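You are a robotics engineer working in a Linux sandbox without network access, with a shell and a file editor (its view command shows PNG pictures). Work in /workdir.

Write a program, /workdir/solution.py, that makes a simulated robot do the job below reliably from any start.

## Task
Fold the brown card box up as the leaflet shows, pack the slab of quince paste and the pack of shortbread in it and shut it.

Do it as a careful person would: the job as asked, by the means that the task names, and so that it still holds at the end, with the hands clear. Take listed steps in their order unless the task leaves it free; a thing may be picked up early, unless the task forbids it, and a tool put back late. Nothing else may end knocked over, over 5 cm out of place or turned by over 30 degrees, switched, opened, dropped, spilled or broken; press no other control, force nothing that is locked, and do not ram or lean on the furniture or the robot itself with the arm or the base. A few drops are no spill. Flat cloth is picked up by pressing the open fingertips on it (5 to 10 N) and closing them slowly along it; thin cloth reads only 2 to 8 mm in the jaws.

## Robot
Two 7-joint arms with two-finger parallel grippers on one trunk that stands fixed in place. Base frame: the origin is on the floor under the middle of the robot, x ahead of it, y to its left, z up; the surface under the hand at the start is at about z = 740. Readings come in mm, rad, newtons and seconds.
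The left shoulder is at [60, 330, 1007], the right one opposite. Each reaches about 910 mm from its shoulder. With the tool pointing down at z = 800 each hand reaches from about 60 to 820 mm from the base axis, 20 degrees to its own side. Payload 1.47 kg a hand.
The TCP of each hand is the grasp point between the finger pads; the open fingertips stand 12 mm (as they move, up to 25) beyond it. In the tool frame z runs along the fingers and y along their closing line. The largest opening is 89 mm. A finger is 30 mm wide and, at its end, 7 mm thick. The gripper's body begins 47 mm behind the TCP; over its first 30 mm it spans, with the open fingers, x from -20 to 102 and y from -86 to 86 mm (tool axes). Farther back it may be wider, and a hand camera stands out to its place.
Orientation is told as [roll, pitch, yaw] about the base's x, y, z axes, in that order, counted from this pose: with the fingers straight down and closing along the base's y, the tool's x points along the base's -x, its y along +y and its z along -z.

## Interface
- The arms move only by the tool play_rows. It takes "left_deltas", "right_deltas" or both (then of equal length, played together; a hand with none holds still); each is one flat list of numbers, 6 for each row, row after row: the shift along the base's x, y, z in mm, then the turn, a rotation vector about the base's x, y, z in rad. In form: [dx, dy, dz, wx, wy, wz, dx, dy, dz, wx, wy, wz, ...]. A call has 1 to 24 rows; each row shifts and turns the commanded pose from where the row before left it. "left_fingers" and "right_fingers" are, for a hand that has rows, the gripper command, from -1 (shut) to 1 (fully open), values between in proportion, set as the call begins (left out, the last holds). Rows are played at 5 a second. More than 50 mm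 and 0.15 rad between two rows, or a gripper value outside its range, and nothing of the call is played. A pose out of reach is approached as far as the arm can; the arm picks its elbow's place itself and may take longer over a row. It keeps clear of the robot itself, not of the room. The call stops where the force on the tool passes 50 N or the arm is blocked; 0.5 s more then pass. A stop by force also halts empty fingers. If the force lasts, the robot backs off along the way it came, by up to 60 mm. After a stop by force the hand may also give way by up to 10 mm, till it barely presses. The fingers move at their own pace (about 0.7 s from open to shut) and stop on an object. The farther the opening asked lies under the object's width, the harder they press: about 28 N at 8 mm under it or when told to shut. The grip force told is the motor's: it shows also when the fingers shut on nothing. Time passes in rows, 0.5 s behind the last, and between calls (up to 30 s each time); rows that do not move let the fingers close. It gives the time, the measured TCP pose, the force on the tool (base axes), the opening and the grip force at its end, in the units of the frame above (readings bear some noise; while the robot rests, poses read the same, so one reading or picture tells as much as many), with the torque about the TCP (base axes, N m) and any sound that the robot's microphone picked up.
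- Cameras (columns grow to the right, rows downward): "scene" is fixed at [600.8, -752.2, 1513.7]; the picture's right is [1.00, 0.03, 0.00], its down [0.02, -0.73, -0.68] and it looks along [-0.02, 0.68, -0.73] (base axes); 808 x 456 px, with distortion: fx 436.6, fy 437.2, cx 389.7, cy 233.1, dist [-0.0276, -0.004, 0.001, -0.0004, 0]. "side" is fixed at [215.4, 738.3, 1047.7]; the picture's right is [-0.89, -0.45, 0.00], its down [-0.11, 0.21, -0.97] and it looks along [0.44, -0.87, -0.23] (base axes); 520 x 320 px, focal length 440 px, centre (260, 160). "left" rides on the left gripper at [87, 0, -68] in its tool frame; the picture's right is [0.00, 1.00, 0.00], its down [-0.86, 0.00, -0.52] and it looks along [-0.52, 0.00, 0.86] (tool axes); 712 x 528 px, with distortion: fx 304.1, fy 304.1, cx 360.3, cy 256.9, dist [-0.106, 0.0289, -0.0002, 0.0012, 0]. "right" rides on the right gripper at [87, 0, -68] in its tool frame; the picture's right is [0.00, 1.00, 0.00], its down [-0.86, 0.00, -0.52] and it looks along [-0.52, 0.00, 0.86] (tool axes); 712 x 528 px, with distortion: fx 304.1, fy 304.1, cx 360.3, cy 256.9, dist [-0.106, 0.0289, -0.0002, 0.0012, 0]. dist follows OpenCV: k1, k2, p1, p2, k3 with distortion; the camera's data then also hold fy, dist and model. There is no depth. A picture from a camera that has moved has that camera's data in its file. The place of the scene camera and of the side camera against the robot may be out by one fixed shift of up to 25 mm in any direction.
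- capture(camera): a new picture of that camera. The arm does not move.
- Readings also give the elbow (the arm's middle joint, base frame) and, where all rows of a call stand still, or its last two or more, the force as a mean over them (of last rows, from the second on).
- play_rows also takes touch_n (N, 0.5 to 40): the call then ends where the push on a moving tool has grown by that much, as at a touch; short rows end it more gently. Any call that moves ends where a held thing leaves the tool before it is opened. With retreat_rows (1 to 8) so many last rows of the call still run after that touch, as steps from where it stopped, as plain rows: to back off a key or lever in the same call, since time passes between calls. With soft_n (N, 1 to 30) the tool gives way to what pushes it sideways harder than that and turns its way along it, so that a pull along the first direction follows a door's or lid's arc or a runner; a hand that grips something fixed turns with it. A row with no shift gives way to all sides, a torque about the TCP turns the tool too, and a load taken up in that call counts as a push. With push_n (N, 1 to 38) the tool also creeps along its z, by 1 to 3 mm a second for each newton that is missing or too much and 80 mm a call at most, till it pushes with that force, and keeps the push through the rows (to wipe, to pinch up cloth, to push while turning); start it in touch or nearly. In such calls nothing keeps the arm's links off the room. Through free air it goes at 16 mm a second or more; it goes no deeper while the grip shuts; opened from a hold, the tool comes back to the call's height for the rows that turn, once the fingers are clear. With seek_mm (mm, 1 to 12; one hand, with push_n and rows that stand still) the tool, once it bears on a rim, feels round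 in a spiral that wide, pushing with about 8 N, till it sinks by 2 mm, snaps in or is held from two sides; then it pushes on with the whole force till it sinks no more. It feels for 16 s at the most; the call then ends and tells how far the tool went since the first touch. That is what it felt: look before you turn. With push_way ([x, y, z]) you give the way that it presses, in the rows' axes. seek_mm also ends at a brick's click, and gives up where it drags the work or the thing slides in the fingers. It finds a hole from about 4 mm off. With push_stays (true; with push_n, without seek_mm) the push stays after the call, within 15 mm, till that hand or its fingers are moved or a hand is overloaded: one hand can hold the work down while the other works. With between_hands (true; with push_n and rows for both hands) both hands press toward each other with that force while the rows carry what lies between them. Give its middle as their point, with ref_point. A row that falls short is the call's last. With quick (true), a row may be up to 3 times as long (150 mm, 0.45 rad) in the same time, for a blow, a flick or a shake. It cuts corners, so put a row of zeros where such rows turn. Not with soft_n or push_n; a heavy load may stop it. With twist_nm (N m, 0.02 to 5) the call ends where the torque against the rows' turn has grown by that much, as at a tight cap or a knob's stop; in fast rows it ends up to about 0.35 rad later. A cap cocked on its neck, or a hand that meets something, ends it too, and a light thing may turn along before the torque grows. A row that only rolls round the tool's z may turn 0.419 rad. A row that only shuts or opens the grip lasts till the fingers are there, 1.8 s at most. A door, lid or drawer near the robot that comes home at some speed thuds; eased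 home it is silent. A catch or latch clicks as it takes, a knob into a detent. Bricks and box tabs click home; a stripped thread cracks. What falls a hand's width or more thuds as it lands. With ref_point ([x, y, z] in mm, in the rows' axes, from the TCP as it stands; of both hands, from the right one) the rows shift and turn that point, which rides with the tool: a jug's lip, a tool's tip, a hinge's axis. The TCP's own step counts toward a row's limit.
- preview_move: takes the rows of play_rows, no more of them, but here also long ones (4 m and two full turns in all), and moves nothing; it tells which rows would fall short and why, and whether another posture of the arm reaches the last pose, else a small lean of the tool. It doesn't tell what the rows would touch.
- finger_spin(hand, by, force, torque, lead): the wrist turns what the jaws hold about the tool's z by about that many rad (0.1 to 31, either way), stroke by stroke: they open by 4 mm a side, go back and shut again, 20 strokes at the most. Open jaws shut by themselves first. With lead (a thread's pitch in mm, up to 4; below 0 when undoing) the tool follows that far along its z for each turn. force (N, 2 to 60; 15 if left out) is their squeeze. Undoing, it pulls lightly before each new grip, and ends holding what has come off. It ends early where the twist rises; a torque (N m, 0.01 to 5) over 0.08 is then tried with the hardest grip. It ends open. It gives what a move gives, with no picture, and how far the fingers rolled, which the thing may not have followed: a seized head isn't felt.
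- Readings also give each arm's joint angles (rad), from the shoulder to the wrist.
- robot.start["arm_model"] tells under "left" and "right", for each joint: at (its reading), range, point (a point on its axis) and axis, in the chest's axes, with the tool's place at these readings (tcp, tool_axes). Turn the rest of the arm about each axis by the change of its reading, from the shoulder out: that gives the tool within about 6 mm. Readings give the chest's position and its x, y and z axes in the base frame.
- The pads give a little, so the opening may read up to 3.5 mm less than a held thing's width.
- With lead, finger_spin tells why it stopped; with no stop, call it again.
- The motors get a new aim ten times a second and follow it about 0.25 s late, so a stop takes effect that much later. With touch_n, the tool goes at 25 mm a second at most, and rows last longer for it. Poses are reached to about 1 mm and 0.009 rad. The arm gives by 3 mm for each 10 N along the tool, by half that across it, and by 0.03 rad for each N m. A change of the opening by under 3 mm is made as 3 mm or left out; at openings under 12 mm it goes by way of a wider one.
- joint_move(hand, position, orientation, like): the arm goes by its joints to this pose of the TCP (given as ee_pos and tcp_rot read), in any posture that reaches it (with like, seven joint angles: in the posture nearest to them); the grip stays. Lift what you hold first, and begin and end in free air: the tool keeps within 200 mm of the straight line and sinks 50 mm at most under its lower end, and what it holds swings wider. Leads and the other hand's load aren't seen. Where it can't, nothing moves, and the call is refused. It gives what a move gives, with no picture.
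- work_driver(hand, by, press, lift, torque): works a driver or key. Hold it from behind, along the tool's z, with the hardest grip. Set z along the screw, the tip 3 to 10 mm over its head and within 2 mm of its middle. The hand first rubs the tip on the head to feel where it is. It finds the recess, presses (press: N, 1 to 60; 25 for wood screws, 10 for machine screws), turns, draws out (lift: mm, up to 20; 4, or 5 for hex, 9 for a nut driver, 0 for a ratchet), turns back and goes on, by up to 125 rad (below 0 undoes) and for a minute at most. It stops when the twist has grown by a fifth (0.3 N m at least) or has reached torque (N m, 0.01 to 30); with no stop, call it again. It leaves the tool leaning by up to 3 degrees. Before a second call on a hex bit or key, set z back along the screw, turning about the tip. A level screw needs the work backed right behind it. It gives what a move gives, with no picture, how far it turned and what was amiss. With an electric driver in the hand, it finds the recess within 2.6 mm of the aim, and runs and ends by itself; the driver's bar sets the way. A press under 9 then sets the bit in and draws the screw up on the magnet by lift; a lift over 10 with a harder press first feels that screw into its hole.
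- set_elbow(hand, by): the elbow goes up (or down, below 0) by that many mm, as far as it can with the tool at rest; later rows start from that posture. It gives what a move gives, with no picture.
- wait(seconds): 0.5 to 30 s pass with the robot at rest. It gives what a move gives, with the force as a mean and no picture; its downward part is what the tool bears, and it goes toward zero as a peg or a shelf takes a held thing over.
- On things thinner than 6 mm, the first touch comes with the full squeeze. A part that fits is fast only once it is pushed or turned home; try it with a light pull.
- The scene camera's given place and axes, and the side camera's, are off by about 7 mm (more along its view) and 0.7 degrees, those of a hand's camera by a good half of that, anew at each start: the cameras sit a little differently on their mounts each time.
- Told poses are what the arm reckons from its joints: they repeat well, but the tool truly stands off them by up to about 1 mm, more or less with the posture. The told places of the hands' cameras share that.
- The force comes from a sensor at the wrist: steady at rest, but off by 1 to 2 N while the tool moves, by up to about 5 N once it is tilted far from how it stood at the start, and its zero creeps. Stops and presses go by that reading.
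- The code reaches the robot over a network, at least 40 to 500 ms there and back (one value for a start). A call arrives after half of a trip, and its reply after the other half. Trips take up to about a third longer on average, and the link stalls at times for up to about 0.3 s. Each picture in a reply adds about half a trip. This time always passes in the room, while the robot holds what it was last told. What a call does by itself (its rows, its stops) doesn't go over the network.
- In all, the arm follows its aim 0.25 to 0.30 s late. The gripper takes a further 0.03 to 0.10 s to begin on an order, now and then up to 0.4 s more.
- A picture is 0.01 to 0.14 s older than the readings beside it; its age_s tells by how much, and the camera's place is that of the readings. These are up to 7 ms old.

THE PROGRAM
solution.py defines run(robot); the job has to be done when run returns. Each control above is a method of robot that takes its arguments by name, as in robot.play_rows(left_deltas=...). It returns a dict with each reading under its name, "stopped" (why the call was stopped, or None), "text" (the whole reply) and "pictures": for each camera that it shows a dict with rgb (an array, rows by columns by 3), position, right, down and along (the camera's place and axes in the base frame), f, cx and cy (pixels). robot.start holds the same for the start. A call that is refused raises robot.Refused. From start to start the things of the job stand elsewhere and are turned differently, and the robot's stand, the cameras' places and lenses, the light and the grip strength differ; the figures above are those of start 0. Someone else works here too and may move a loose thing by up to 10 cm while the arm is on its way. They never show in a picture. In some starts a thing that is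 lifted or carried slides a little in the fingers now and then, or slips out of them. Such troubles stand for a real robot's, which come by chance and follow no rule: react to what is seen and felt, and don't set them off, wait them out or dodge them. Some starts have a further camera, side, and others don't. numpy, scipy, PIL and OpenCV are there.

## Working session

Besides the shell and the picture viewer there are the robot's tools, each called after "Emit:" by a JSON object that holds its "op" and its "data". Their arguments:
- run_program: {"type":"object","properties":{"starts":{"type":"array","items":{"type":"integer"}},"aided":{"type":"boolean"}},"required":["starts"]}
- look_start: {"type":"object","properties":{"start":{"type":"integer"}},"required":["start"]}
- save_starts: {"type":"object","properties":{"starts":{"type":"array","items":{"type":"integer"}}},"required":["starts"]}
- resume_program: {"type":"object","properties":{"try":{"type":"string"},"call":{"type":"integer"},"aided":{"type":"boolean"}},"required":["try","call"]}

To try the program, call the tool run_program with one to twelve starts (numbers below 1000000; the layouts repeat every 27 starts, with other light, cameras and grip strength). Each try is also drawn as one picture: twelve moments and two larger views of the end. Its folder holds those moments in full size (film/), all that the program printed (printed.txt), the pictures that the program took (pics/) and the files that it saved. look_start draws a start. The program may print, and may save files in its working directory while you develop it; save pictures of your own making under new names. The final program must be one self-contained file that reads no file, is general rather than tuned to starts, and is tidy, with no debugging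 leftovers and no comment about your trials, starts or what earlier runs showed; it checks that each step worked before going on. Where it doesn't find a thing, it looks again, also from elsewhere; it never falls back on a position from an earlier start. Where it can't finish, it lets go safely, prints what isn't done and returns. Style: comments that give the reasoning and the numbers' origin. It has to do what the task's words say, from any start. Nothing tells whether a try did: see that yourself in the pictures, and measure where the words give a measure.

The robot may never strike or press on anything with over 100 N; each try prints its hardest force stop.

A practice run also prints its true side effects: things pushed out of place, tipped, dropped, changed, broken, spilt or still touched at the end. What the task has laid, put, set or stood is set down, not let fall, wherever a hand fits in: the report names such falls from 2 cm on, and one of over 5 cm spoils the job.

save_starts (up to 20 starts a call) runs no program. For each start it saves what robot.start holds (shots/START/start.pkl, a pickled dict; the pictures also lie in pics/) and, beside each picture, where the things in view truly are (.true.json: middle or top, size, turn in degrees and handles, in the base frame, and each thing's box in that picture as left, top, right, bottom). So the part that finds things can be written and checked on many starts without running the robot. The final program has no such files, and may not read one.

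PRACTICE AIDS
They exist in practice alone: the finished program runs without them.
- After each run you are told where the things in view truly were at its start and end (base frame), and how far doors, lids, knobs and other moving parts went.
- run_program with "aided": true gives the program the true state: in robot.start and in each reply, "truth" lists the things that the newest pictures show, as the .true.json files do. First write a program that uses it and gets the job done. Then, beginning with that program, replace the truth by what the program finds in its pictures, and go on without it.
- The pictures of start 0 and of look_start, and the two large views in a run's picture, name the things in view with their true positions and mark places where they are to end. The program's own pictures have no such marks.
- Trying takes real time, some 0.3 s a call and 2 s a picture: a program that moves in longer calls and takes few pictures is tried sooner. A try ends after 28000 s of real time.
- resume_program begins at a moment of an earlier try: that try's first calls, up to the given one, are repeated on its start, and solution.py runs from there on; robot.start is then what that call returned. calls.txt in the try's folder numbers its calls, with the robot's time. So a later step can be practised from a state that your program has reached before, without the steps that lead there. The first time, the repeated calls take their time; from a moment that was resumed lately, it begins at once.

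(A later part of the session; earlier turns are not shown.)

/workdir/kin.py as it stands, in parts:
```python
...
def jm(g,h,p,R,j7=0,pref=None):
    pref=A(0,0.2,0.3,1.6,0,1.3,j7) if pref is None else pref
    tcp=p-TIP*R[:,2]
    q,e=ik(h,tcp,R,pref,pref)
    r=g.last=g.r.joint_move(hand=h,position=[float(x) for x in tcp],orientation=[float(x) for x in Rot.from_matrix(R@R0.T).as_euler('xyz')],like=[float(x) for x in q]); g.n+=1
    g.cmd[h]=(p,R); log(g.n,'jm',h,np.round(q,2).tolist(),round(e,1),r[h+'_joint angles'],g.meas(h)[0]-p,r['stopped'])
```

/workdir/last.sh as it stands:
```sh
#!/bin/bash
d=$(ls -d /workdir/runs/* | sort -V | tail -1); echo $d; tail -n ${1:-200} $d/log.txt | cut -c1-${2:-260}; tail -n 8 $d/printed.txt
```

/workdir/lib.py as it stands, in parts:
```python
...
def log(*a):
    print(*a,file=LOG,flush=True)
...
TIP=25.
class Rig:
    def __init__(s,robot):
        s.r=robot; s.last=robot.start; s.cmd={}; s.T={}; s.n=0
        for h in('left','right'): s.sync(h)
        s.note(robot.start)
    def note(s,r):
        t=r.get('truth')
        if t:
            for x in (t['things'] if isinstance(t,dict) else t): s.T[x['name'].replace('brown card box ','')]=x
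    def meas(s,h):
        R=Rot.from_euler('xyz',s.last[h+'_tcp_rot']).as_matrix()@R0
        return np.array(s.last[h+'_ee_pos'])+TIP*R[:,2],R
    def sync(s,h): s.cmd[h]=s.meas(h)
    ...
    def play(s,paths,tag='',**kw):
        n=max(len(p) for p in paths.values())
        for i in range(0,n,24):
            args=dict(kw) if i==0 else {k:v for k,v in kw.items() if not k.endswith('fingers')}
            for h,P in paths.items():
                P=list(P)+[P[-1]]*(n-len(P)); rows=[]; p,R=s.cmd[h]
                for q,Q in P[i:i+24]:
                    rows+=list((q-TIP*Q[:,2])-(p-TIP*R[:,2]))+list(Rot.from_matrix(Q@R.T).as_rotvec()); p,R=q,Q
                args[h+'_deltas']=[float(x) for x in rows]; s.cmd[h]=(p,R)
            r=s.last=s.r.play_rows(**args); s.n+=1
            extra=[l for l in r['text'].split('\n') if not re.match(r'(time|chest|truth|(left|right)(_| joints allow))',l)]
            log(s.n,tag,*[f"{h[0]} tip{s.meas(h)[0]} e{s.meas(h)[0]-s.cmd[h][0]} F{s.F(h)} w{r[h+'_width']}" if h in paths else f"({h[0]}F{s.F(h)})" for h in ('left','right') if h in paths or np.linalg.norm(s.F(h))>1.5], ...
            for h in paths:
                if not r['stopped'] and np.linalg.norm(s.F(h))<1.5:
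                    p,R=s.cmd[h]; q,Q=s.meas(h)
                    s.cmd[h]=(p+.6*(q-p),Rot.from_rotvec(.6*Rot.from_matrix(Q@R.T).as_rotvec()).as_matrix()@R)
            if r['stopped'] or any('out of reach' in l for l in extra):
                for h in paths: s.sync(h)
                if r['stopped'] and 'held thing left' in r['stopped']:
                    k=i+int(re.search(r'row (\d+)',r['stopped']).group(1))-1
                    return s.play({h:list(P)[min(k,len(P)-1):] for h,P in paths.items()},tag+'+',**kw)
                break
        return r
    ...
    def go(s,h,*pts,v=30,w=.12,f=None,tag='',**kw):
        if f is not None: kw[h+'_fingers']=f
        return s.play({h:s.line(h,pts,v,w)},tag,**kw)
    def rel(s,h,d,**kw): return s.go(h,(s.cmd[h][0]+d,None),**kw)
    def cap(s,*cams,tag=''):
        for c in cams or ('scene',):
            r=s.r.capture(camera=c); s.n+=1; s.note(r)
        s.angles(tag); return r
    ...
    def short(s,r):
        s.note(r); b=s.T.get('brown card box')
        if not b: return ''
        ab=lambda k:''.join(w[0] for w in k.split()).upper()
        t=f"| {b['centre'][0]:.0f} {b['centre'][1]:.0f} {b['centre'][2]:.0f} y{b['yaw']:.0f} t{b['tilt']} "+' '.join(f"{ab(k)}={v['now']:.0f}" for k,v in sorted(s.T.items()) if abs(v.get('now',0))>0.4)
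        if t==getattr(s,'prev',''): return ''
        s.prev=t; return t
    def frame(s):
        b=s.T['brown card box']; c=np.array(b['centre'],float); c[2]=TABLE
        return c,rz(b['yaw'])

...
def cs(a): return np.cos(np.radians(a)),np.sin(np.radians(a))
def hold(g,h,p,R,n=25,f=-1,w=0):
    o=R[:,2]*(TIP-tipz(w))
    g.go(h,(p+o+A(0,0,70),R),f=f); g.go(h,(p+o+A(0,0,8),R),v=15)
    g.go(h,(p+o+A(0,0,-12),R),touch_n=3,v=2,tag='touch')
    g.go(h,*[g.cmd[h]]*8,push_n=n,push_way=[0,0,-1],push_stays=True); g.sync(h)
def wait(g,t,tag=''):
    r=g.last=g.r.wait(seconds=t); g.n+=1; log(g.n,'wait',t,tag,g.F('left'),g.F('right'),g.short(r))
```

View /workdir/pics/m.png

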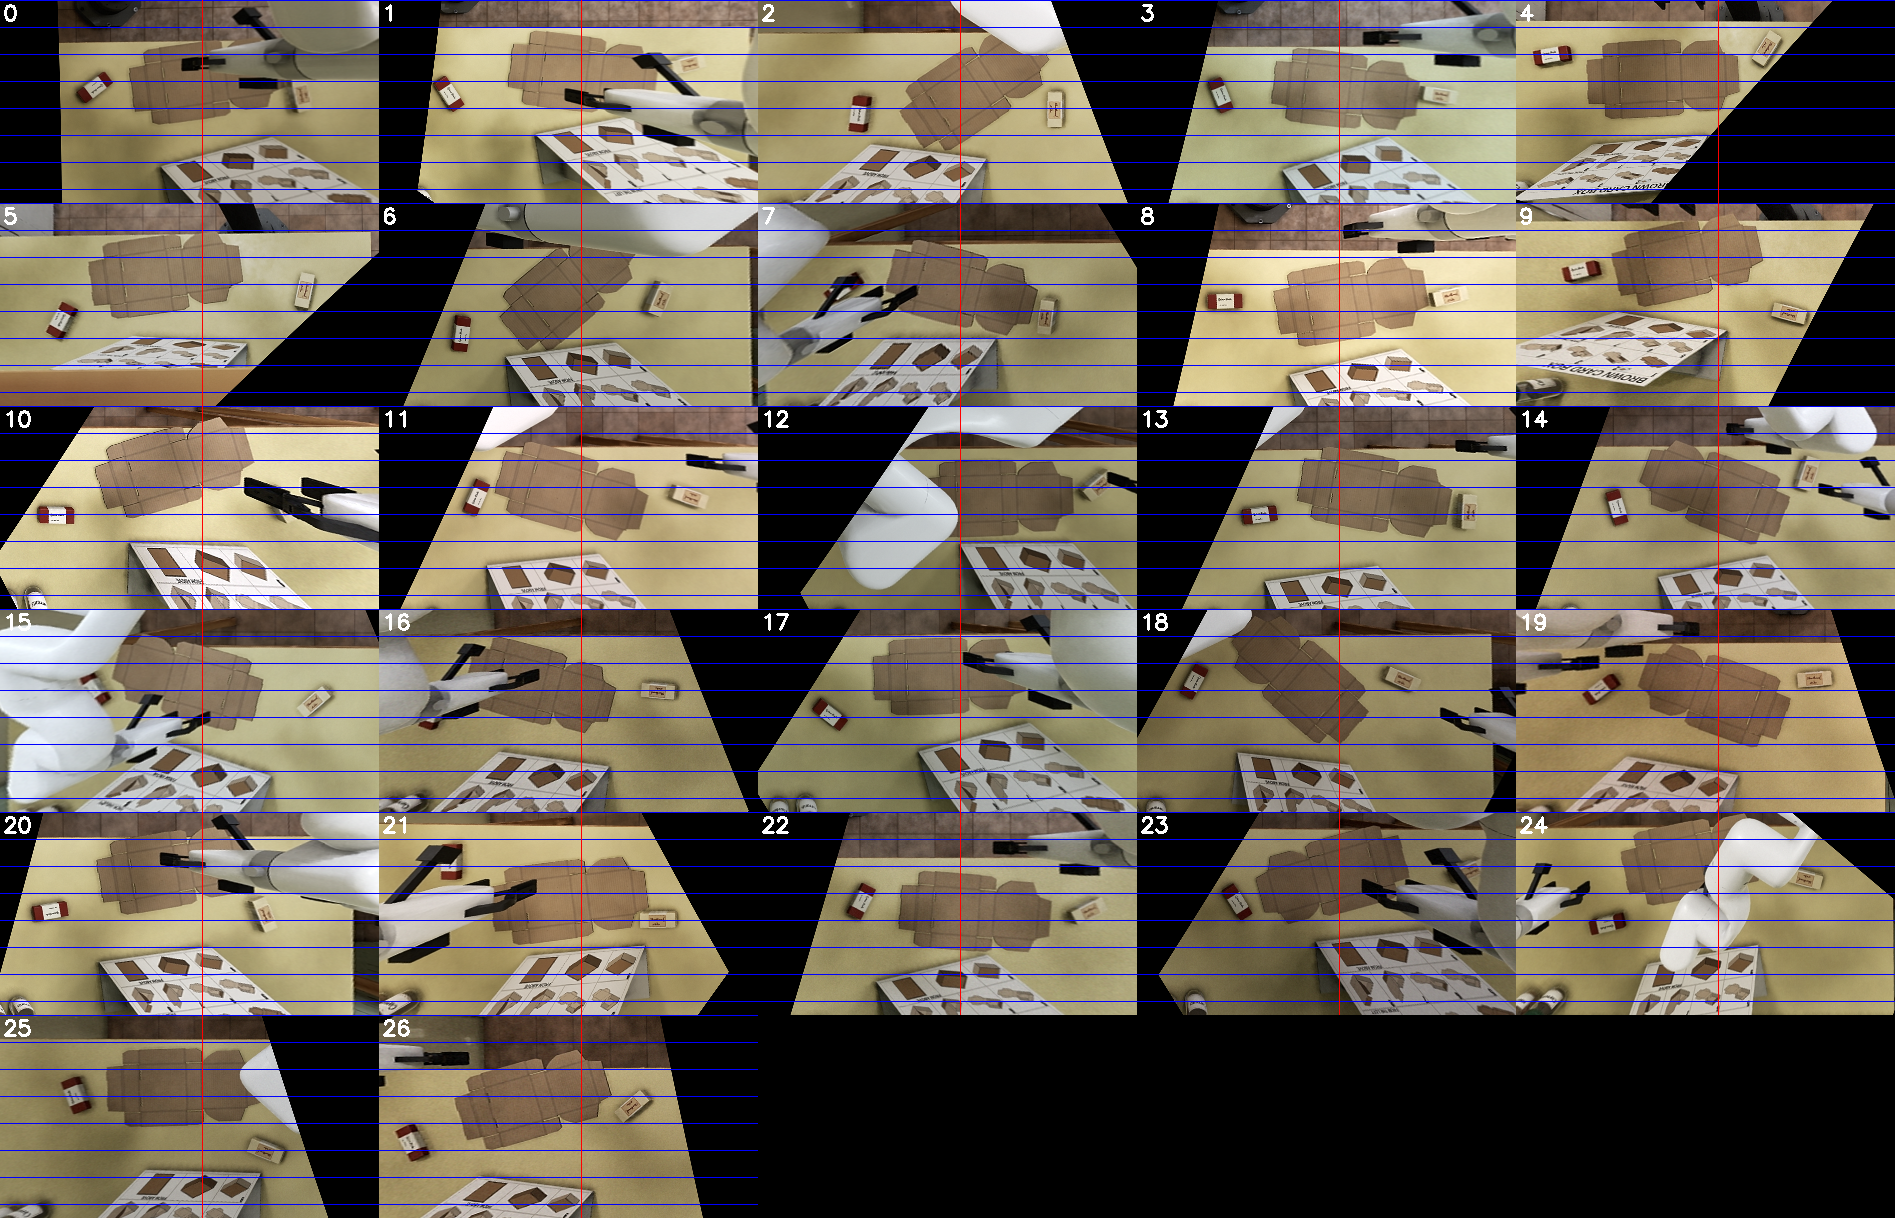

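```bash
cd /workdir
cat > geom.py <<'E'
import numpy as np, cv2
from scipy.spatial import ConvexHull
from scipy.spatial.transform import Rotation as Rot
from PIL import Image
A=lambda *a:np.array(a,float)
R0=np.diag([-1.,1,-1])
rx=lambda d:Rot.from_euler('x',d,degrees=True).as_matrix()
ry=lambda d:Rot.from_euler('y',d,degrees=True).as_matrix()
rz=lambda d:Rot.from_euler('z',d,degrees=True).as_matrix()
def tipz(w): return np.sqrt(55**2-(w/2-9)**2)-29.7
def sym(p): return p+[(-u,v) for u,v in p[::-1]]
PAN={'base':(None,None,None,sym([(86.6,-86.6),(86.6,86.6)])),
 'FW':('base',(0,-86.6),(-1,0),sym([(86.6,-141.5),(86.6,-86.6)])),'WT':('FW',(0,-141.5),(-1,0),sym([(82,-148.6),(82,-141.5)])),
 'IW':('WT',(0,-148.6),(-1,0),sym([(79,-201),(82,-148.6)])),'BW':('base',(0,86.6),(1,0),sym([(86.6,86.6),(86.6,141.5)])),
 'L':('BW',(0,141.5),(1,0),sym([(82,141.5),(82,304.6)])),'LF':('L',(0,304.6),(1,0),sym([(77,304.6),(65,351)]))}
for n,s in(('L',-1),('R',1)):
    m=lambda P:[(s*u,v) for u,v in P]
    PAN[n+'S']=('base',(s*86.6,0),(0,-s),m([(86.6,-83.2),(141.5,-83.2),(141.5,83.2),(86.6,83.2)]))
    for e,t in(('FE',-1),('BE',1)): PAN[n+e]=(n+'S',(0,t*83.2),(t,0),m([(89,t*83.2),(140,t*83.2),(140,t*123),(130,t*142),(89,t*142)]))
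    PAN[n+'LW']=('L',(s*82,0),(0,-s),m([(82,148),(92,155),(108,174),(125,200),(125,281),(82,298)]))
def frames(ang):
    F={}
    for k,(par,o,a,P) in PAN.items():
        if par is None: F[k]=(np.eye(3),A(0,0,1.5)); continue
        R,p=F[par];o=A(*o,0);Q=Rot.from_rotvec(np.radians(ang.get(k,0))*A(*a,0)).as_matrix()
        F[k]=(R@Q,p+R@(o-Q@o))
    return F
def box(ang):
    return {k:np.array([(u,v,z) for u,v in PAN[k][3] for z in(-1.5,1.5)])@R.T+p for k,(R,p) in frames(ang).items()}
def cub(x,y,z): return np.array([(a,b,c) for a in x for b in y for c in z],float)
def cyl(r,z,c=(0,0)): return np.array([(c[0]+r*np.cos(t),c[1]+r*np.sin(t),k) for t in np.arange(12)*np.pi/6 for k in z])
def grip(p,R,w,name='h',tip=25):
    """p: point `tip` mm beyond the TCP"""
    t=tipz(w);h=w/2;G={}
    for s,n in((1,'+'),(-1,'-')):
        pr=lambda x,P:np.array([(a,s*y,z) for y,z in P for a in(-x,x)])
        G['pad'+n]=pr(15,[(h,t),(h+7,t),(h+12,t-38),(h,t-38)])
        G['fing'+n]=pr(13,[(h+4,t-38),(h+12,t-30),(h+33,t-58),(h+30,t-68),(h+5,t-52)])
        G['knuck'+n]=pr(8,[(h+20,t-57),(h+33,t-58),(min(86,h+52),t-72),(min(86,h+52),t-82),(38,-98),(28,-90)])
        G['inner'+n]=pr(14,[(h+5,t-46),(h+16,t-44),(26,-78),(14,-76)])
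    G['body']=np.vstack([cub((-20,20),(-32,32),(-47,)),cub((-33,33),(-50,50),(-95,)),cyl(38,(-150,))])
    G['wrist']=cyl(42,(-150,-290)); G['cam']=cub((70,102),(-13,13),(-84,-50)); G['black']=cub((-60,-33),(-25,25),(-78,-126))
    G['stalk']=np.vstack([cub((76,84),(-5,5),(-80,-72)),cub((30,38),(-5,5),(-120,-110))])
    return {name+k:(V-A(0,0,tip))@R.T+p for k,V in G.items()}
def samp(V):
    H=ConvexHull(V);E={tuple(sorted((s[i],s[(i+1)%3]))) for s in H.simplices for i in range(3)}
    return np.vstack([np.linspace(V[a],V[b],int(np.linalg.norm(V[a]-V[b])/2)+2) for a,b in E]),H.equations
def clear(X,Y,lim=12):
    SX={k:samp(V) for k,V in X.items()};SY={k:samp(V) for k,V in Y.items()};out=[]
    for a,(P,E) in SX.items():
        for b,(Q,F) in SY.items():
            if (np.maximum(P.min(0)-Q.max(0),Q.min(0)-P.max(0))>lim).any(): continue
            d=min((P@F[:,:3].T+F[:,3]).max(1).min(),(Q@E[:,:3].T+E[:,3]).max(1).min())
            if d<lim: out.append((round(float(d),1),a,b))
    return sorted(out)
def low(X): return sorted((round(float(V[:,2].min()),1),k) for k,V in X.items())[:4]
def draw(parts,az,el,c=(0,0,50),s=1.2,W=560,H=420):
    M=rx(el-90)@rz(az);im=np.full((H,W,3),235,'u1');zb=np.full((H,W),-1e9);yy,xx=np.mgrid[:H,:W]
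    for k,V in parts.items():
        col=A(200,150,100) if k in PAN else A(90,120,220) if k[0]=='l' else A(90,190,110) if k[0]=='r' else A(200,80,80)
        X=(V-A(*c))@M.T*s;X=np.c_[W/2+X[:,0],H/2-X[:,1],X[:,2]];Hh=ConvexHull(X)
        for t,e in zip(Hh.simplices,Hh.equations):
            if e[2]<=1e-3: continue
            m=np.zeros((H,W),'u1');cv2.fillConvexPoly(m,np.round(X[t,:2]*16).astype('i4'),1,8,4)
            z=np.clip(-(e[0]*xx+e[1]*yy+e[3])/e[2],X[t,2].min(),X[t,2].max());m=(m>0)&(z>zb);zb[m]=z[m];im[m]=col*(.45+.55*max(0,e[:3]@A(.35,-.45,.82)))
    edge=np.abs(cv2.Laplacian(np.maximum(zb,-500),cv2.CV_64F))>3;im[edge]=im[edge]//2
    return im
def show(ims,nc=3,f='pics/m.png'):
    ims=ims+[0*ims[0]]*(-len(ims)%nc);Image.fromarray(np.vstack([np.hstack(ims[i:i+nc]) for i in range(0,len(ims),nc)])).save(f)
E
python3 - <<'E'
from geom import *
cs=lambda a:(np.cos(np.radians(a)),np.sin(np.radians(a)))
w=40;RL=rx(-22)@rz(270)@R0
L=grip(A(0,55,3+15*cs(22)[1])+RL[:,2]*(25-tipz(w)),RL,w,'l'); print(low(L))
RR=ry(5)@rz(90)@R0; off=RR@A(0,-44.5,-12.7); ims=[]
for a in (60,90,105,120,140):
    R=grip(A(86.6+42*cs(a)[0]+1.5*cs(a)[1],-45,1.5+42*cs(a)[1]-1.5*cs(a)[0])-off,RR,89,'r');Bx=box({'RS':a,'LS':82})
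    print(a,clear(L,R,30)[:3],clear(L,Bx)[:5],clear(R,Bx)[:5])
ims=[draw({**L,**R,**Bx},az,el,(0,20,90)) for az,el in((90,0),(0,0),(50,30))]
show(ims)
E
```

```text
[(3.0, 'lpad+'), (3.0, 'lpad-'), (31.6, 'lfing+'), (31.6, 'lfing-')]
60 [(22.6, 'lblack', 'rblack')] [(0.0, 'lpad+', 'base'), (-0.0, 'lpad-', 'base')] [(-3.9, 'rpad-', 'RS')]
90 [(22.6, 'lblack', 'rblack')] [(0.0, 'lpad+', 'base'), (-0.0, 'lpad-', 'base')] [(-0.0, 'rpad-', 'RS')]
105 [(22.6, 'lblack', 'rblack')] [(0.0, 'lpad+', 'base'), (-0.0, 'lpad-', 'base'), (11.6, 'lknuck+', 'RS')] [(-0.0, 'rpad-', 'RS')]
120 [(22.6, 'lblack', 'rblack')] [(0.0, 'lpad+', 'base'), (-0.0, 'lpad-', 'base'), (7.8, 'lfing+', 'RS'), (8.6, 'lfing+', 'RBE'), (10.8, 'lknuck+', 'RBE')] [(-0.0, 'rpad-', 'RS')]
140 [(19.3, 'lblack', 'rblack')] [(0.0, 'lpad+', 'base'), (-0.0, 'lpad-', 'base'), (5.9, 'lfing+', 'RS'), (6.7, 'lfing+', 'RBE'), (6.9, 'linner+', 'RS')] [(-0.0, 'rpad-', 'RS')]
```

View /workdir/pics/m.png

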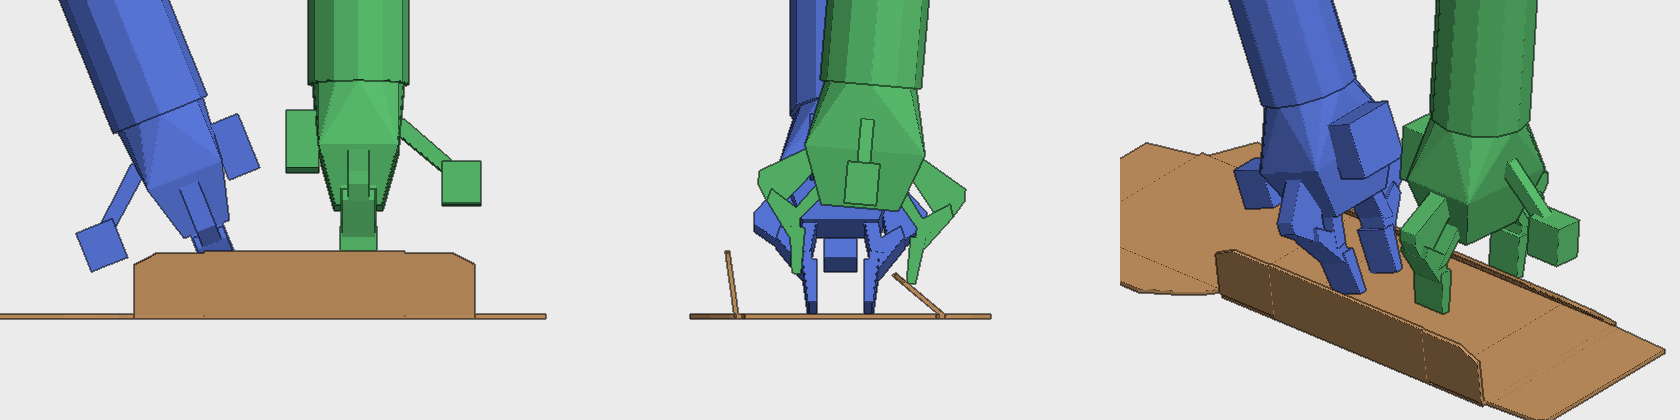

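```bash
cd /workdir; python3 - <<'E'
s=open('lib.py').read()
s=s.replace("""        if t:
            for x in""","""        if t:
            s.fresh={x['name'].replace('brown card box ','') for x in t}
            for x in""")
s=s.replace("""f"{ab(k)}={v['now']:.0f}" for""","""f"{ab(k)}{'=' if k in s.fresh else '?'}{v['now']:.0f}" for""").replace("abs(v.get('now',0))>0.4)\n        if t==","abs(v.get('now',0))>1.4)\n        if t==")
# compact log line in the box frame
old=s[s.index("            log(s.n,tag"):s.index("            for h in paths:\n                if not r['stopped']")]
new='''            c,B=s.box; I=lambda a:' '.join(f'{x:.0f}' for x in a)
            st=s.short(r)
            if tag or r['stopped'] or extra: log(s.n,tag,*[f"{h[0]}({I((s.meas(h)[0]-c)@B)}) F({I(s.F(h)@B)}) w{r[h+'_width']:.0f}" if h in paths else f"{h[0]}F({I(s.F(h)@B)})" for h in ('left','right') if h in paths or np.linalg.norm(s.F(h))>1.5],*[e[:150] for e in extra if not e.startswith('stop')],('TOUCH' if 'as was asked' in r['stopped'] else 'STOP '+r['stopped'][11:80]) if r['stopped'] else '',st)
            elif st: log(s.n,st)
'''
s=s.replace(old,new).replace("        s.note(robot.start)\n","        s.note(robot.start); s.box=s.frame() if s.T else None\n")
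s=s[:s.index('def hold(')]+'''def wait(g,t,tag=''):
    r=g.last=g.r.wait(seconds=t); g.n+=1; log(g.n,'wait',t,tag,g.short(r))
'''
s=s.replace("""        return c,rz(b['yaw'])""","""        yaw=[np.degrees(np.arctan2(*(lambda d:(-d[0],d[1]))(A(*s.T[k]['pivot'])-c))) for k in ('lid',) if k in s.fresh and s.T['back wall']['now']<3]
        return c,rz(yaw[0] if yaw else b['yaw'])""")
open('lib.py','w').write(s)
s=open('kin.py').read()
s=s.replace("log(g.n,'jm',h,np.round(q,2).tolist(),round(e,1),r[h+'_joint angles'],g.meas(h)[0]-p,r['stopped'])","log(g.n,'jm',h,round(e,1),np.round(r[h+'_joint angles'],1).tolist(),r['stopped'] or '')")
open('kin.py','w').write(s)
E
cat > steps.py <<'E'
UP=A(0,0,1)
def locate(g): g.box=g.frame()
def W(g,p,R=None):
    c,B=g.box
    return c+B@A(*p),(None if R is None else B@R)
def opening(w): return w/44.5-1
def pad(p,R,w,side):
    """pose that puts the inner tip edge of one pad (side=+-1 along tool y) at p"""
    return A(*p)-R@A(0,side*w/2,tipz(w)-TIP),R
def hold(g,h,p,R,w=0,n=25):
    drop=15*abs(R[2,0])+(w/2+7)*abs(R[2,1])
    at=lambda z:W(g,A(p[0],p[1],3+drop+z)+R[:,2]*(TIP-tipz(w)),R)
    g.go(h,at(80),f=opening(w)); g.go(h,at(7),v=15)
    g.go(h,at(-8),touch_n=3,v=2)
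    g.go(h,*[g.cmd[h]]*6,push_n=n,push_way=[0,0,-1],push_stays=True,tag='hold'); g.sync(h)
    locate(g)
def unhold(g,h,z=90):
    g.sync(h); g.rel(h,A(0,0,z),v=20)
def panel(g,h,hinge,out,L,psi,top,r=42,table=True,dwell=12,first=(24,),tilt=5):
    """lift a flat panel by its edge with the outer pad, fold it to `top` degrees"""
    n=A(*out,0); o=A(*hinge,0)
    R=Rot.from_rotvec(np.radians(tilt)*np.cross(UP,n)).as_matrix()@rz(psi)@R0; side=np.sign(R[:,1]@n)
    P=lambda d,z:W(g,*pad(o+d*n+z*UP,R,89,side))
    arc=lambda a,r,dz=0:P(r*cs(a)[0]+1.5*cs(a)[1],1.5+r*cs(a)[1]-1.5*cs(a)[0]+dz)
    g.go(h,P(L+9,90),f=1); g.go(h,P(L+9,6),v=15)
    g.go(h,P(L+9,-3),touch_n=3,v=1,tag='table')
    z0=g.cmd[h][0][2]-P(0,0)[0][2]
    nw=g.box[1]@n
    g.rel(h,-16*nw+(.3*UP if z0>-2 else 0),touch_n=3,v=1,tag='edge')
    p0=g.cmd[h][0]
    g.go(h,*[(p0-nw*(3.5+.06*a+L*(1-cs(a)[0]))+UP*L*cs(a)[1],None) for a in range(0,first[0]+1,4)],v=2.5,tag='lift')
    g.go(h,P(L+6,20),P(L+6,z0+1),v=10,tag='set')
    g.go(h,*[arc(a,L-1,-8) for a in range(10,46,5)],P(.43*L,.58*L),P(.25*L,r-2),*[arc(b,r) for b in np.linspace(90,top,7)],v=6,tag='fold')
    wait(g,dwell)
    g.go(h,*[arc(b,r) for b in np.linspace(top,85,5)],P(25,r),P(25,90),v=12,tag='done')
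    locate(g)
def ear(g,h,su,sv,R,top,z=24,r=36,dwell=12):
    H=A(su*91,sv*83.2,z)
    def P(a,gap=0):
        d=A(-su*cs(a)[1],sv*cs(a)[0],0); n=A(su*cs(a)[0],sv*cs(a)[1],0)
        off=1.5+15*abs(n@R[:,0])+9*abs(n@R[:,1])
        return W(g,H+r*d+(off+gap)*n,R)
    up=lambda P:(P[0]+A(0,0,60),P[1])
    g.go(h,up(P(0,14)),f=-1); g.go(h,P(0,14),v=15)
    g.go(h,*[P(a) for a in np.linspace(0,top,16)],tag='ear')
    wait(g,dwell)
    g.go(h,*[P(a) for a in np.linspace(top,70,6)],up(P(70,5)),v=15,tag='done')
    locate(g)
E
cat > exp.py <<'E'
def run(robot):
    g=Rig(robot)
    jm(g,'right',A(520,-420,950),rz(90)@R0,1.7); jm(g,'left',A(520,330,950),rz(270)@R0,1.7)
    g.cap('scene'); locate(g)
    hold(g,'left',(0,55),rx(-22)@rz(270)@R0,40,28)
    panel(g,'right',(86.6,-45),(1,0),55,90,143)
    panel(g,'right',(-86.6,-45),(-1,0),55,90,143)
    for su in(-1,1): ear(g,'right',su,-1,rz(90)@R0,150)
    g.cap('side')
E
echo 'cat lib.py kin.py steps.py exp.py > solution.py' > mk.sh; sh mk.sh
```

```text
(no output)
```

Emit:
{"op": "run_program", "data": {"starts": [17], "aided": true}}

```text
start 17: the program ran to its end; ended at 143 s after 38 calls; force stops 0; side effects: treat box is still touched; picture: runs/015_start17/film.png
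truly, at the start (base frame, mm): brown card box middle [559.0, -123.0, 741.0], turned 1.0 degrees; slab of quince paste middle [694.0, -493.0, 748.0], turned 51.0 degrees; brown card box inside top [559.0, -121.0, 743.0], turned 1.0 degrees; pack of shortbread middle [600.0, 328.0, 748.0], turned 31.0 degrees; brown card box left lid wing middle [450.0, 101.0, 741.0], turned to 0.0 degrees (shut 90.0, open 0.0); brown card box lid middle [553.0, 100.0, 741.0], turned to 0.0 degrees (shut 90.0, open 0.0); brown card box left back ear middle [442.0, -14.0, 741.0], turned to 0.0 degrees (shut 90.0, open 0.0); brown card box back wall middle [556.0, -9.0, 741.0], turned to -0.0 degrees (shut 90.0, open 0.0); brown card box lid flap middle [551.0, 204.0, 741.0], turned to 0.0 degrees (shut 90.0, open 0.0); brown card box left front ear middle [448.0, -239.0, 741.0], turned to -0.0 degrees (shut 90.0, open 0.0); brown card box left side middle [445.0, -126.0, 741.0], turned to -0.0 degrees (shut 90.0, open 0.0); brown card box right lid wing middle [657.0, 106.0, 741.0], turned to 0.0 degrees (shut 90.0, open 0.0); brown card box front wall middle [562.0, -237.0, 741.0], turned to -0.0 degrees (shut 90.0, open 0.0); brown card box wall top middle [563.0, -268.0, 741.0], turned to -0.0 degrees (shut 90.0, open 0.0); brown card box right back ear middle [670.0, -8.0, 741.0], turned to 0.0 degrees (shut 90.0, open 0.0); brown card box inner wall middle [564.0, -299.0, 741.0], turned to -0.0 degrees (shut 90.0, open 0.0)
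truly, at the end (base frame, mm): brown card box middle [563.0, -127.0, 741.0], turned 1.0 degrees; slab of quince paste middle [694.0, -493.0, 748.0], turned 51.0 degrees; brown card box inside top [563.0, -126.0, 743.0], turned 1.0 degrees; pack of shortbread middle [600.0, 328.0, 748.0], turned 31.0 degrees; brown card box back wall middle [561.0, -13.0, 742.0], turned to 0.2 degrees (shut 90.0, open 0.0); brown card box right front ear middle [678.0, -238.0, 742.0], turned to -0.0 degrees (shut 90.0, open 0.0); brown card box front wall middle [564.0, -242.0, 742.0], turned to 0.0 degrees (shut 90.0, open 0.0); brown card box right back ear middle [675.0, -13.0, 742.0], turned to 0.1 degrees (shut 90.0, open 0.0); brown card box left back ear middle [447.0, -16.0, 742.0], turned to 0.2 degrees (shut 90.0, open 0.0); brown card box wall top middle [565.0, -273.0, 742.0], turned to -0.0 degrees (shut 90.0, open 0.0); brown card box right side middle [677.0, -126.0, 742.0], turned to 0.4 degrees (shut 90.0, open 0.0); brown card box left side middle [449.0, -129.0, 742.0], turned to 0.1 degrees (shut 90.0, open 0.0); brown card box inner wall middle [565.0, -303.0, 742.0], turned to -0.0 degrees (shut 90.0, open 0.0); brown card box lid middle [560.0, 96.0, 742.0], turned to -0.2 degrees (shut 90.0, open 0.0); brown card box right lid wing middle [663.0, 101.0, 742.0], turned to -0.0 degrees (shut 90.0, open 0.0); brown card box left lid wing middle [456.0, 98.0, 742.0], turned to -0.0 degrees (shut 90.0, open 0.0)
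truly, parts that move: brown card box left lid wing turns from 90 (shut) to 0 (open) degrees: 0 at the start, 0 to 0 on the way, -0 at the end; brown card box lid turns from 90 (shut) to 0 (open) degrees: 0 at the start, -0.2 to 0 on the way, -0.2 at the end; brown card box left back ear turns from 90 (shut) to 0 (open) degrees: 0 at the start, 0 to 0.2 on the way, 0.2 at the end; brown card box back wall turns from 90 (shut) to 0 (open) degrees: -0 at the start, -0 to 0.2 on the way, 0.2 at the end; brown card box lid flap turns from 90 (shut) to 0 (open) degrees: 0 at the start, 0 to 0 on the way, 0 at the end; brown card box left front ear turns from 90 (shut) to 0 (open) degrees: -0 at the start, -0 to -0 on the way, -0 at the end; brown card box left side turns from 90 (shut) to 0 (open) degrees: -0 at the start, -0 to 0.1 on the way, 0.1 at the end; brown card box right lid wing turns from 90 (shut) to 0 (open) degrees: 0 at the start, 0 to 0 on the way, -0 at the end
```

```bash
cd /workdir; ./last.sh
```

```text
/workdir/runs/015_start17
1 jm right 0.0 [-0.0, -0.0, -0.2, 2.0, 0.0, 1.1, 1.4] 
2 jm left 0.0 [0.1, -0.0, -0.1, 2.1, 0.0, 1.1, 1.6] 
   ANG  [559.0, -123.0, 741.0] 1.0 0 {}
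4 | 559 -123 741 y1 t0 
6  l(0 55 8) F(0 -0 1) w40 TOUCH 
7 hold l(3 53 7) F(-7 6 27) w43  | 561 -125 741 y2 t0 
9 | 562 -125 741 y2 t0 
10 table lF(-6 5 27) r(106 -44 -9) F(-1 -0 1) w89 TOUCH 
11 edge lF(-6 5 26) r(97 -44 -9) F(1 -0 2) w89 TOUCH 
12 lift lF(-6 4 27) r(87 -44 13) F(-0 -0 0) w89  | 561 -126 741 y1 t0 
13 set lF(-6 4 28) r(103 -45 -7) F(-0 0 1) w89  
14 fold lF(-6 4 27) r(23 -45 30) F(-1 0 0) w89  
15 fold lF(-6 4 27) r(9 -45 19) F(-0 0 1) w89  
16 wait 12  | 561 -127 741 y1 t0 
17 done lF(-6 3 27) r(66 -45 81) F(-0 0 0) w89  | 562 -127 741 y1 t0 
20 table lF(-5 3 27) r(-106 -45 -8) F(-0 0 0) w89 TOUCH 
21 edge lF(-5 3 27) r(-104 -45 -8) F(0 -0 1) w89 TOUCH 
22 lift lF(-5 3 27) r(-95 -46 14) F(-0 0 -0) w89  
23 set lF(-5 3 27) r(-102 -45 -7) F(-0 0 0) w89  
24 fold lF(-5 3 27) r(-24 -44 31) F(-0 -0 0) w89  
25 fold lF(-5 3 27) r(-9 -44 20) F(-0 0 0) w89  
26 wait 12  
27 done lF(-6 4 28) r(-66 -46 81) F(-0 0 0) w89  
30 ear lF(-6 3 28) r(-58 -60 24) F(-0 -0 0) w0  
31 wait 12  
32 done lF(-5 3 28) r(-65 -118 84) F(-1 -0 0) w0  
34 | 563 -127 741 y1 t0 
35 ear lF(-5 3 28) r(58 -60 23) F(-0 -0 -0) w0  
36 wait 12  
37 done lF(-5 3 28) r(65 -117 84) F(-0 0 0) w0  
   ANG  [563.0, -127.0, 741.0] 1.0 0 {}
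```

```bash
cd /workdir && ls && wc -l *.py && cat lib.py
```

```text
exp.py
geo.py
geom.py
kin.py
last.sh
lib.py
mk.sh
mont.py
pics
runs
shots
solution.py
start0
steps.py
summ.py
vis.py
    9 exp.py
   16 geo.py
   69 geom.py
   28 kin.py
   90 lib.py
   11 mont.py
  175 solution.py
   48 steps.py
    9 summ.py
   16 vis.py
  471 total
import numpy as np, time, json, re
from scipy.spatial.transform import Rotation as Rot
R0=np.diag([-1.,1,-1])
TABLE=740.
LOG=open('log.txt','w')
def log(*a):
    print(*a,file=LOG,flush=True)
def rz(d): return Rot.from_euler('z',d,degrees=True).as_matrix()
def rx(d): return Rot.from_euler('x',d,degrees=True).as_matrix()
def ry(d): return Rot.from_euler('y',d,degrees=True).as_matrix()
def A(*a): return np.array(a,float)
np.set_printoptions(precision=1,suppress=True,linewidth=200)
TIP=25.
class Rig:
    def __init__(s,robot):
        s.r=robot; s.last=robot.start; s.cmd={}; s.T={}; s.n=0
        for h in('left','right'): s.sync(h)
        s.note(robot.start); s.box=s.frame() if s.T else None
    def note(s,r):
        t=r.get('truth')
        if t:
            s.fresh={x['name'].replace('brown card box ','') for x in t}
            for x in (t['things'] if isinstance(t,dict) else t): s.T[x['name'].replace('brown card box ','')]=x
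    def meas(s,h):
        R=Rot.from_euler('xyz',s.last[h+'_tcp_rot']).as_matrix()@R0
        return np.array(s.last[h+'_ee_pos'])+TIP*R[:,2],R
    def sync(s,h): s.cmd[h]=s.meas(h)
    def F(s,h): return np.array(s.last[h+'_ft_force'])
    def play(s,paths,tag='',**kw):
        n=max(len(p) for p in paths.values())
        for i in range(0,n,24):
            args=dict(kw) if i==0 else {k:v for k,v in kw.items() if not k.endswith('fingers')}
            for h,P in paths.items():
                P=list(P)+[P[-1]]*(n-len(P)); rows=[]; p,R=s.cmd[h]
                for q,Q in P[i:i+24]:
                    rows+=list((q-TIP*Q[:,2])-(p-TIP*R[:,2]))+list(Rot.from_matrix(Q@R.T).as_rotvec()); p,R=q,Q
                args[h+'_deltas']=[float(x) for x in rows]; s.cmd[h]=(p,R)
            r=s.last=s.r.play_rows(**args); s.n+=1
            extra=[l for l in r['text'].split('\n') if not re.match(r'(time|chest|truth|(left|right)(_| joints allow))',l)]
            c,B=s.box; I=lambda a:' '.join(f'{x:.0f}' for x in a)
            st=s.short(r)
            if tag or r['stopped'] or extra: log(s.n,tag,*[f"{h[0]}({I((s.meas(h)[0]-c)@B)}) F({I(s.F(h)@B)}) w{r[h+'_width']:.0f}" if h in paths else f"{h[0]}F({I(s.F(h)@B)})" for h in ('left','right') if h in paths or np.linalg.norm(s.F(h))>1.5],*[e[:150] for e in extra if not e.startswith('stop')],('TOUCH' if 'as was asked' in r['stopped'] else 'STOP '+r['stopped'][11:80]) if r['stopped'] else '',st)
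            elif st: log(s.n,st)
            for h in paths:
                if not r['stopped'] and np.linalg.norm(s.F(h))<1.5:
                    p,R=s.cmd[h]; q,Q=s.meas(h)
                    s.cmd[h]=(p+.6*(q-p),Rot.from_rotvec(.6*Rot.from_matrix(Q@R.T).as_rotvec()).as_matrix()@R)
            if r['stopped'] or any('out of reach' in l for l in extra):
                for h in paths: s.sync(h)
                if r['stopped'] and 'held thing left' in r['stopped']:
                    k=i+int(re.search(r'row (\d+)',r['stopped']).group(1))-1
                    return s.play({h:list(P)[min(k,len(P)-1):] for h,P in paths.items()},tag+'+',**kw)
                break
        return r
    def line(s,h,pts,v=30,w=.12):
        p,R=s.cmd[h]; out=[]
        for q,Q in pts:
            q=np.array(q,float); Q=R if Q is None else Q
            rv=Rot.from_matrix(Q@R.T).as_rotvec()
            n=int(max(1,np.ceil(np.linalg.norm(q-p)/v),np.ceil(np.linalg.norm(rv)/w)))
            out+=[(p+(q-p)*k/n,Rot.from_rotvec(rv*k/n).as_matrix()@R) for k in range(1,n+1)]
            p,R=q,Q
        return out
    def go(s,h,*pts,v=30,w=.12,f=None,tag='',**kw):
        if f is not None: kw[h+'_fingers']=f
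        return s.play({h:s.line(h,pts,v,w)},tag,**kw)
    def rel(s,h,d,**kw): return s.go(h,(s.cmd[h][0]+d,None),**kw)
    def cap(s,*cams,tag=''):
        for c in cams or ('scene',):
            r=s.r.capture(camera=c); s.n+=1; s.note(r)
        s.angles(tag); return r
    def angles(s,tag=''):
        b=s.T['brown card box']
        log('   ANG',tag,b['centre'],b['yaw'],b['tilt'],{k:v['now'] for k,v in s.T.items() if abs(v.get('now',0))>0.4})
    def short(s,r):
        s.note(r); b=s.T.get('brown card box')
        if not b: return ''
        ab=lambda k:''.join(w[0] for w in k.split()).upper()
        t=f"| {b['centre'][0]:.0f} {b['centre'][1]:.0f} {b['centre'][2]:.0f} y{b['yaw']:.0f} t{b['tilt']} "+' '.join(f"{ab(k)}{'=' if k in s.fresh else '?'}{v['now']:.0f}" for k,v in sorted(s.T.items()) if abs(v.get('now',0))>1.4)
        if t==getattr(s,'prev',''): return ''
        s.prev=t; return t
    def frame(s):
        b=s.T['brown card box']; c=np.array(b['centre'],float); c[2]=TABLE
        yaw=[np.degrees(np.arctan2(*(lambda d:(-d[0],d[1]))(A(*s.T[k]['pivot'])-c))) for k in ('lid',) if k in s.fresh and s.T['back wall']['now']<3]
        return c,rz(yaw[0] if yaw else b['yaw'])

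def tipz(w): return np.sqrt(55**2-(w/2-9)**2)-29.7
def cs(a): return np.cos(np.radians(a)),np.sin(np.radians(a))
def wait(g,t,tag=''):
    r=g.last=g.r.wait(seconds=t); g.n+=1; log(g.n,'wait',t,tag,g.short(r))
```

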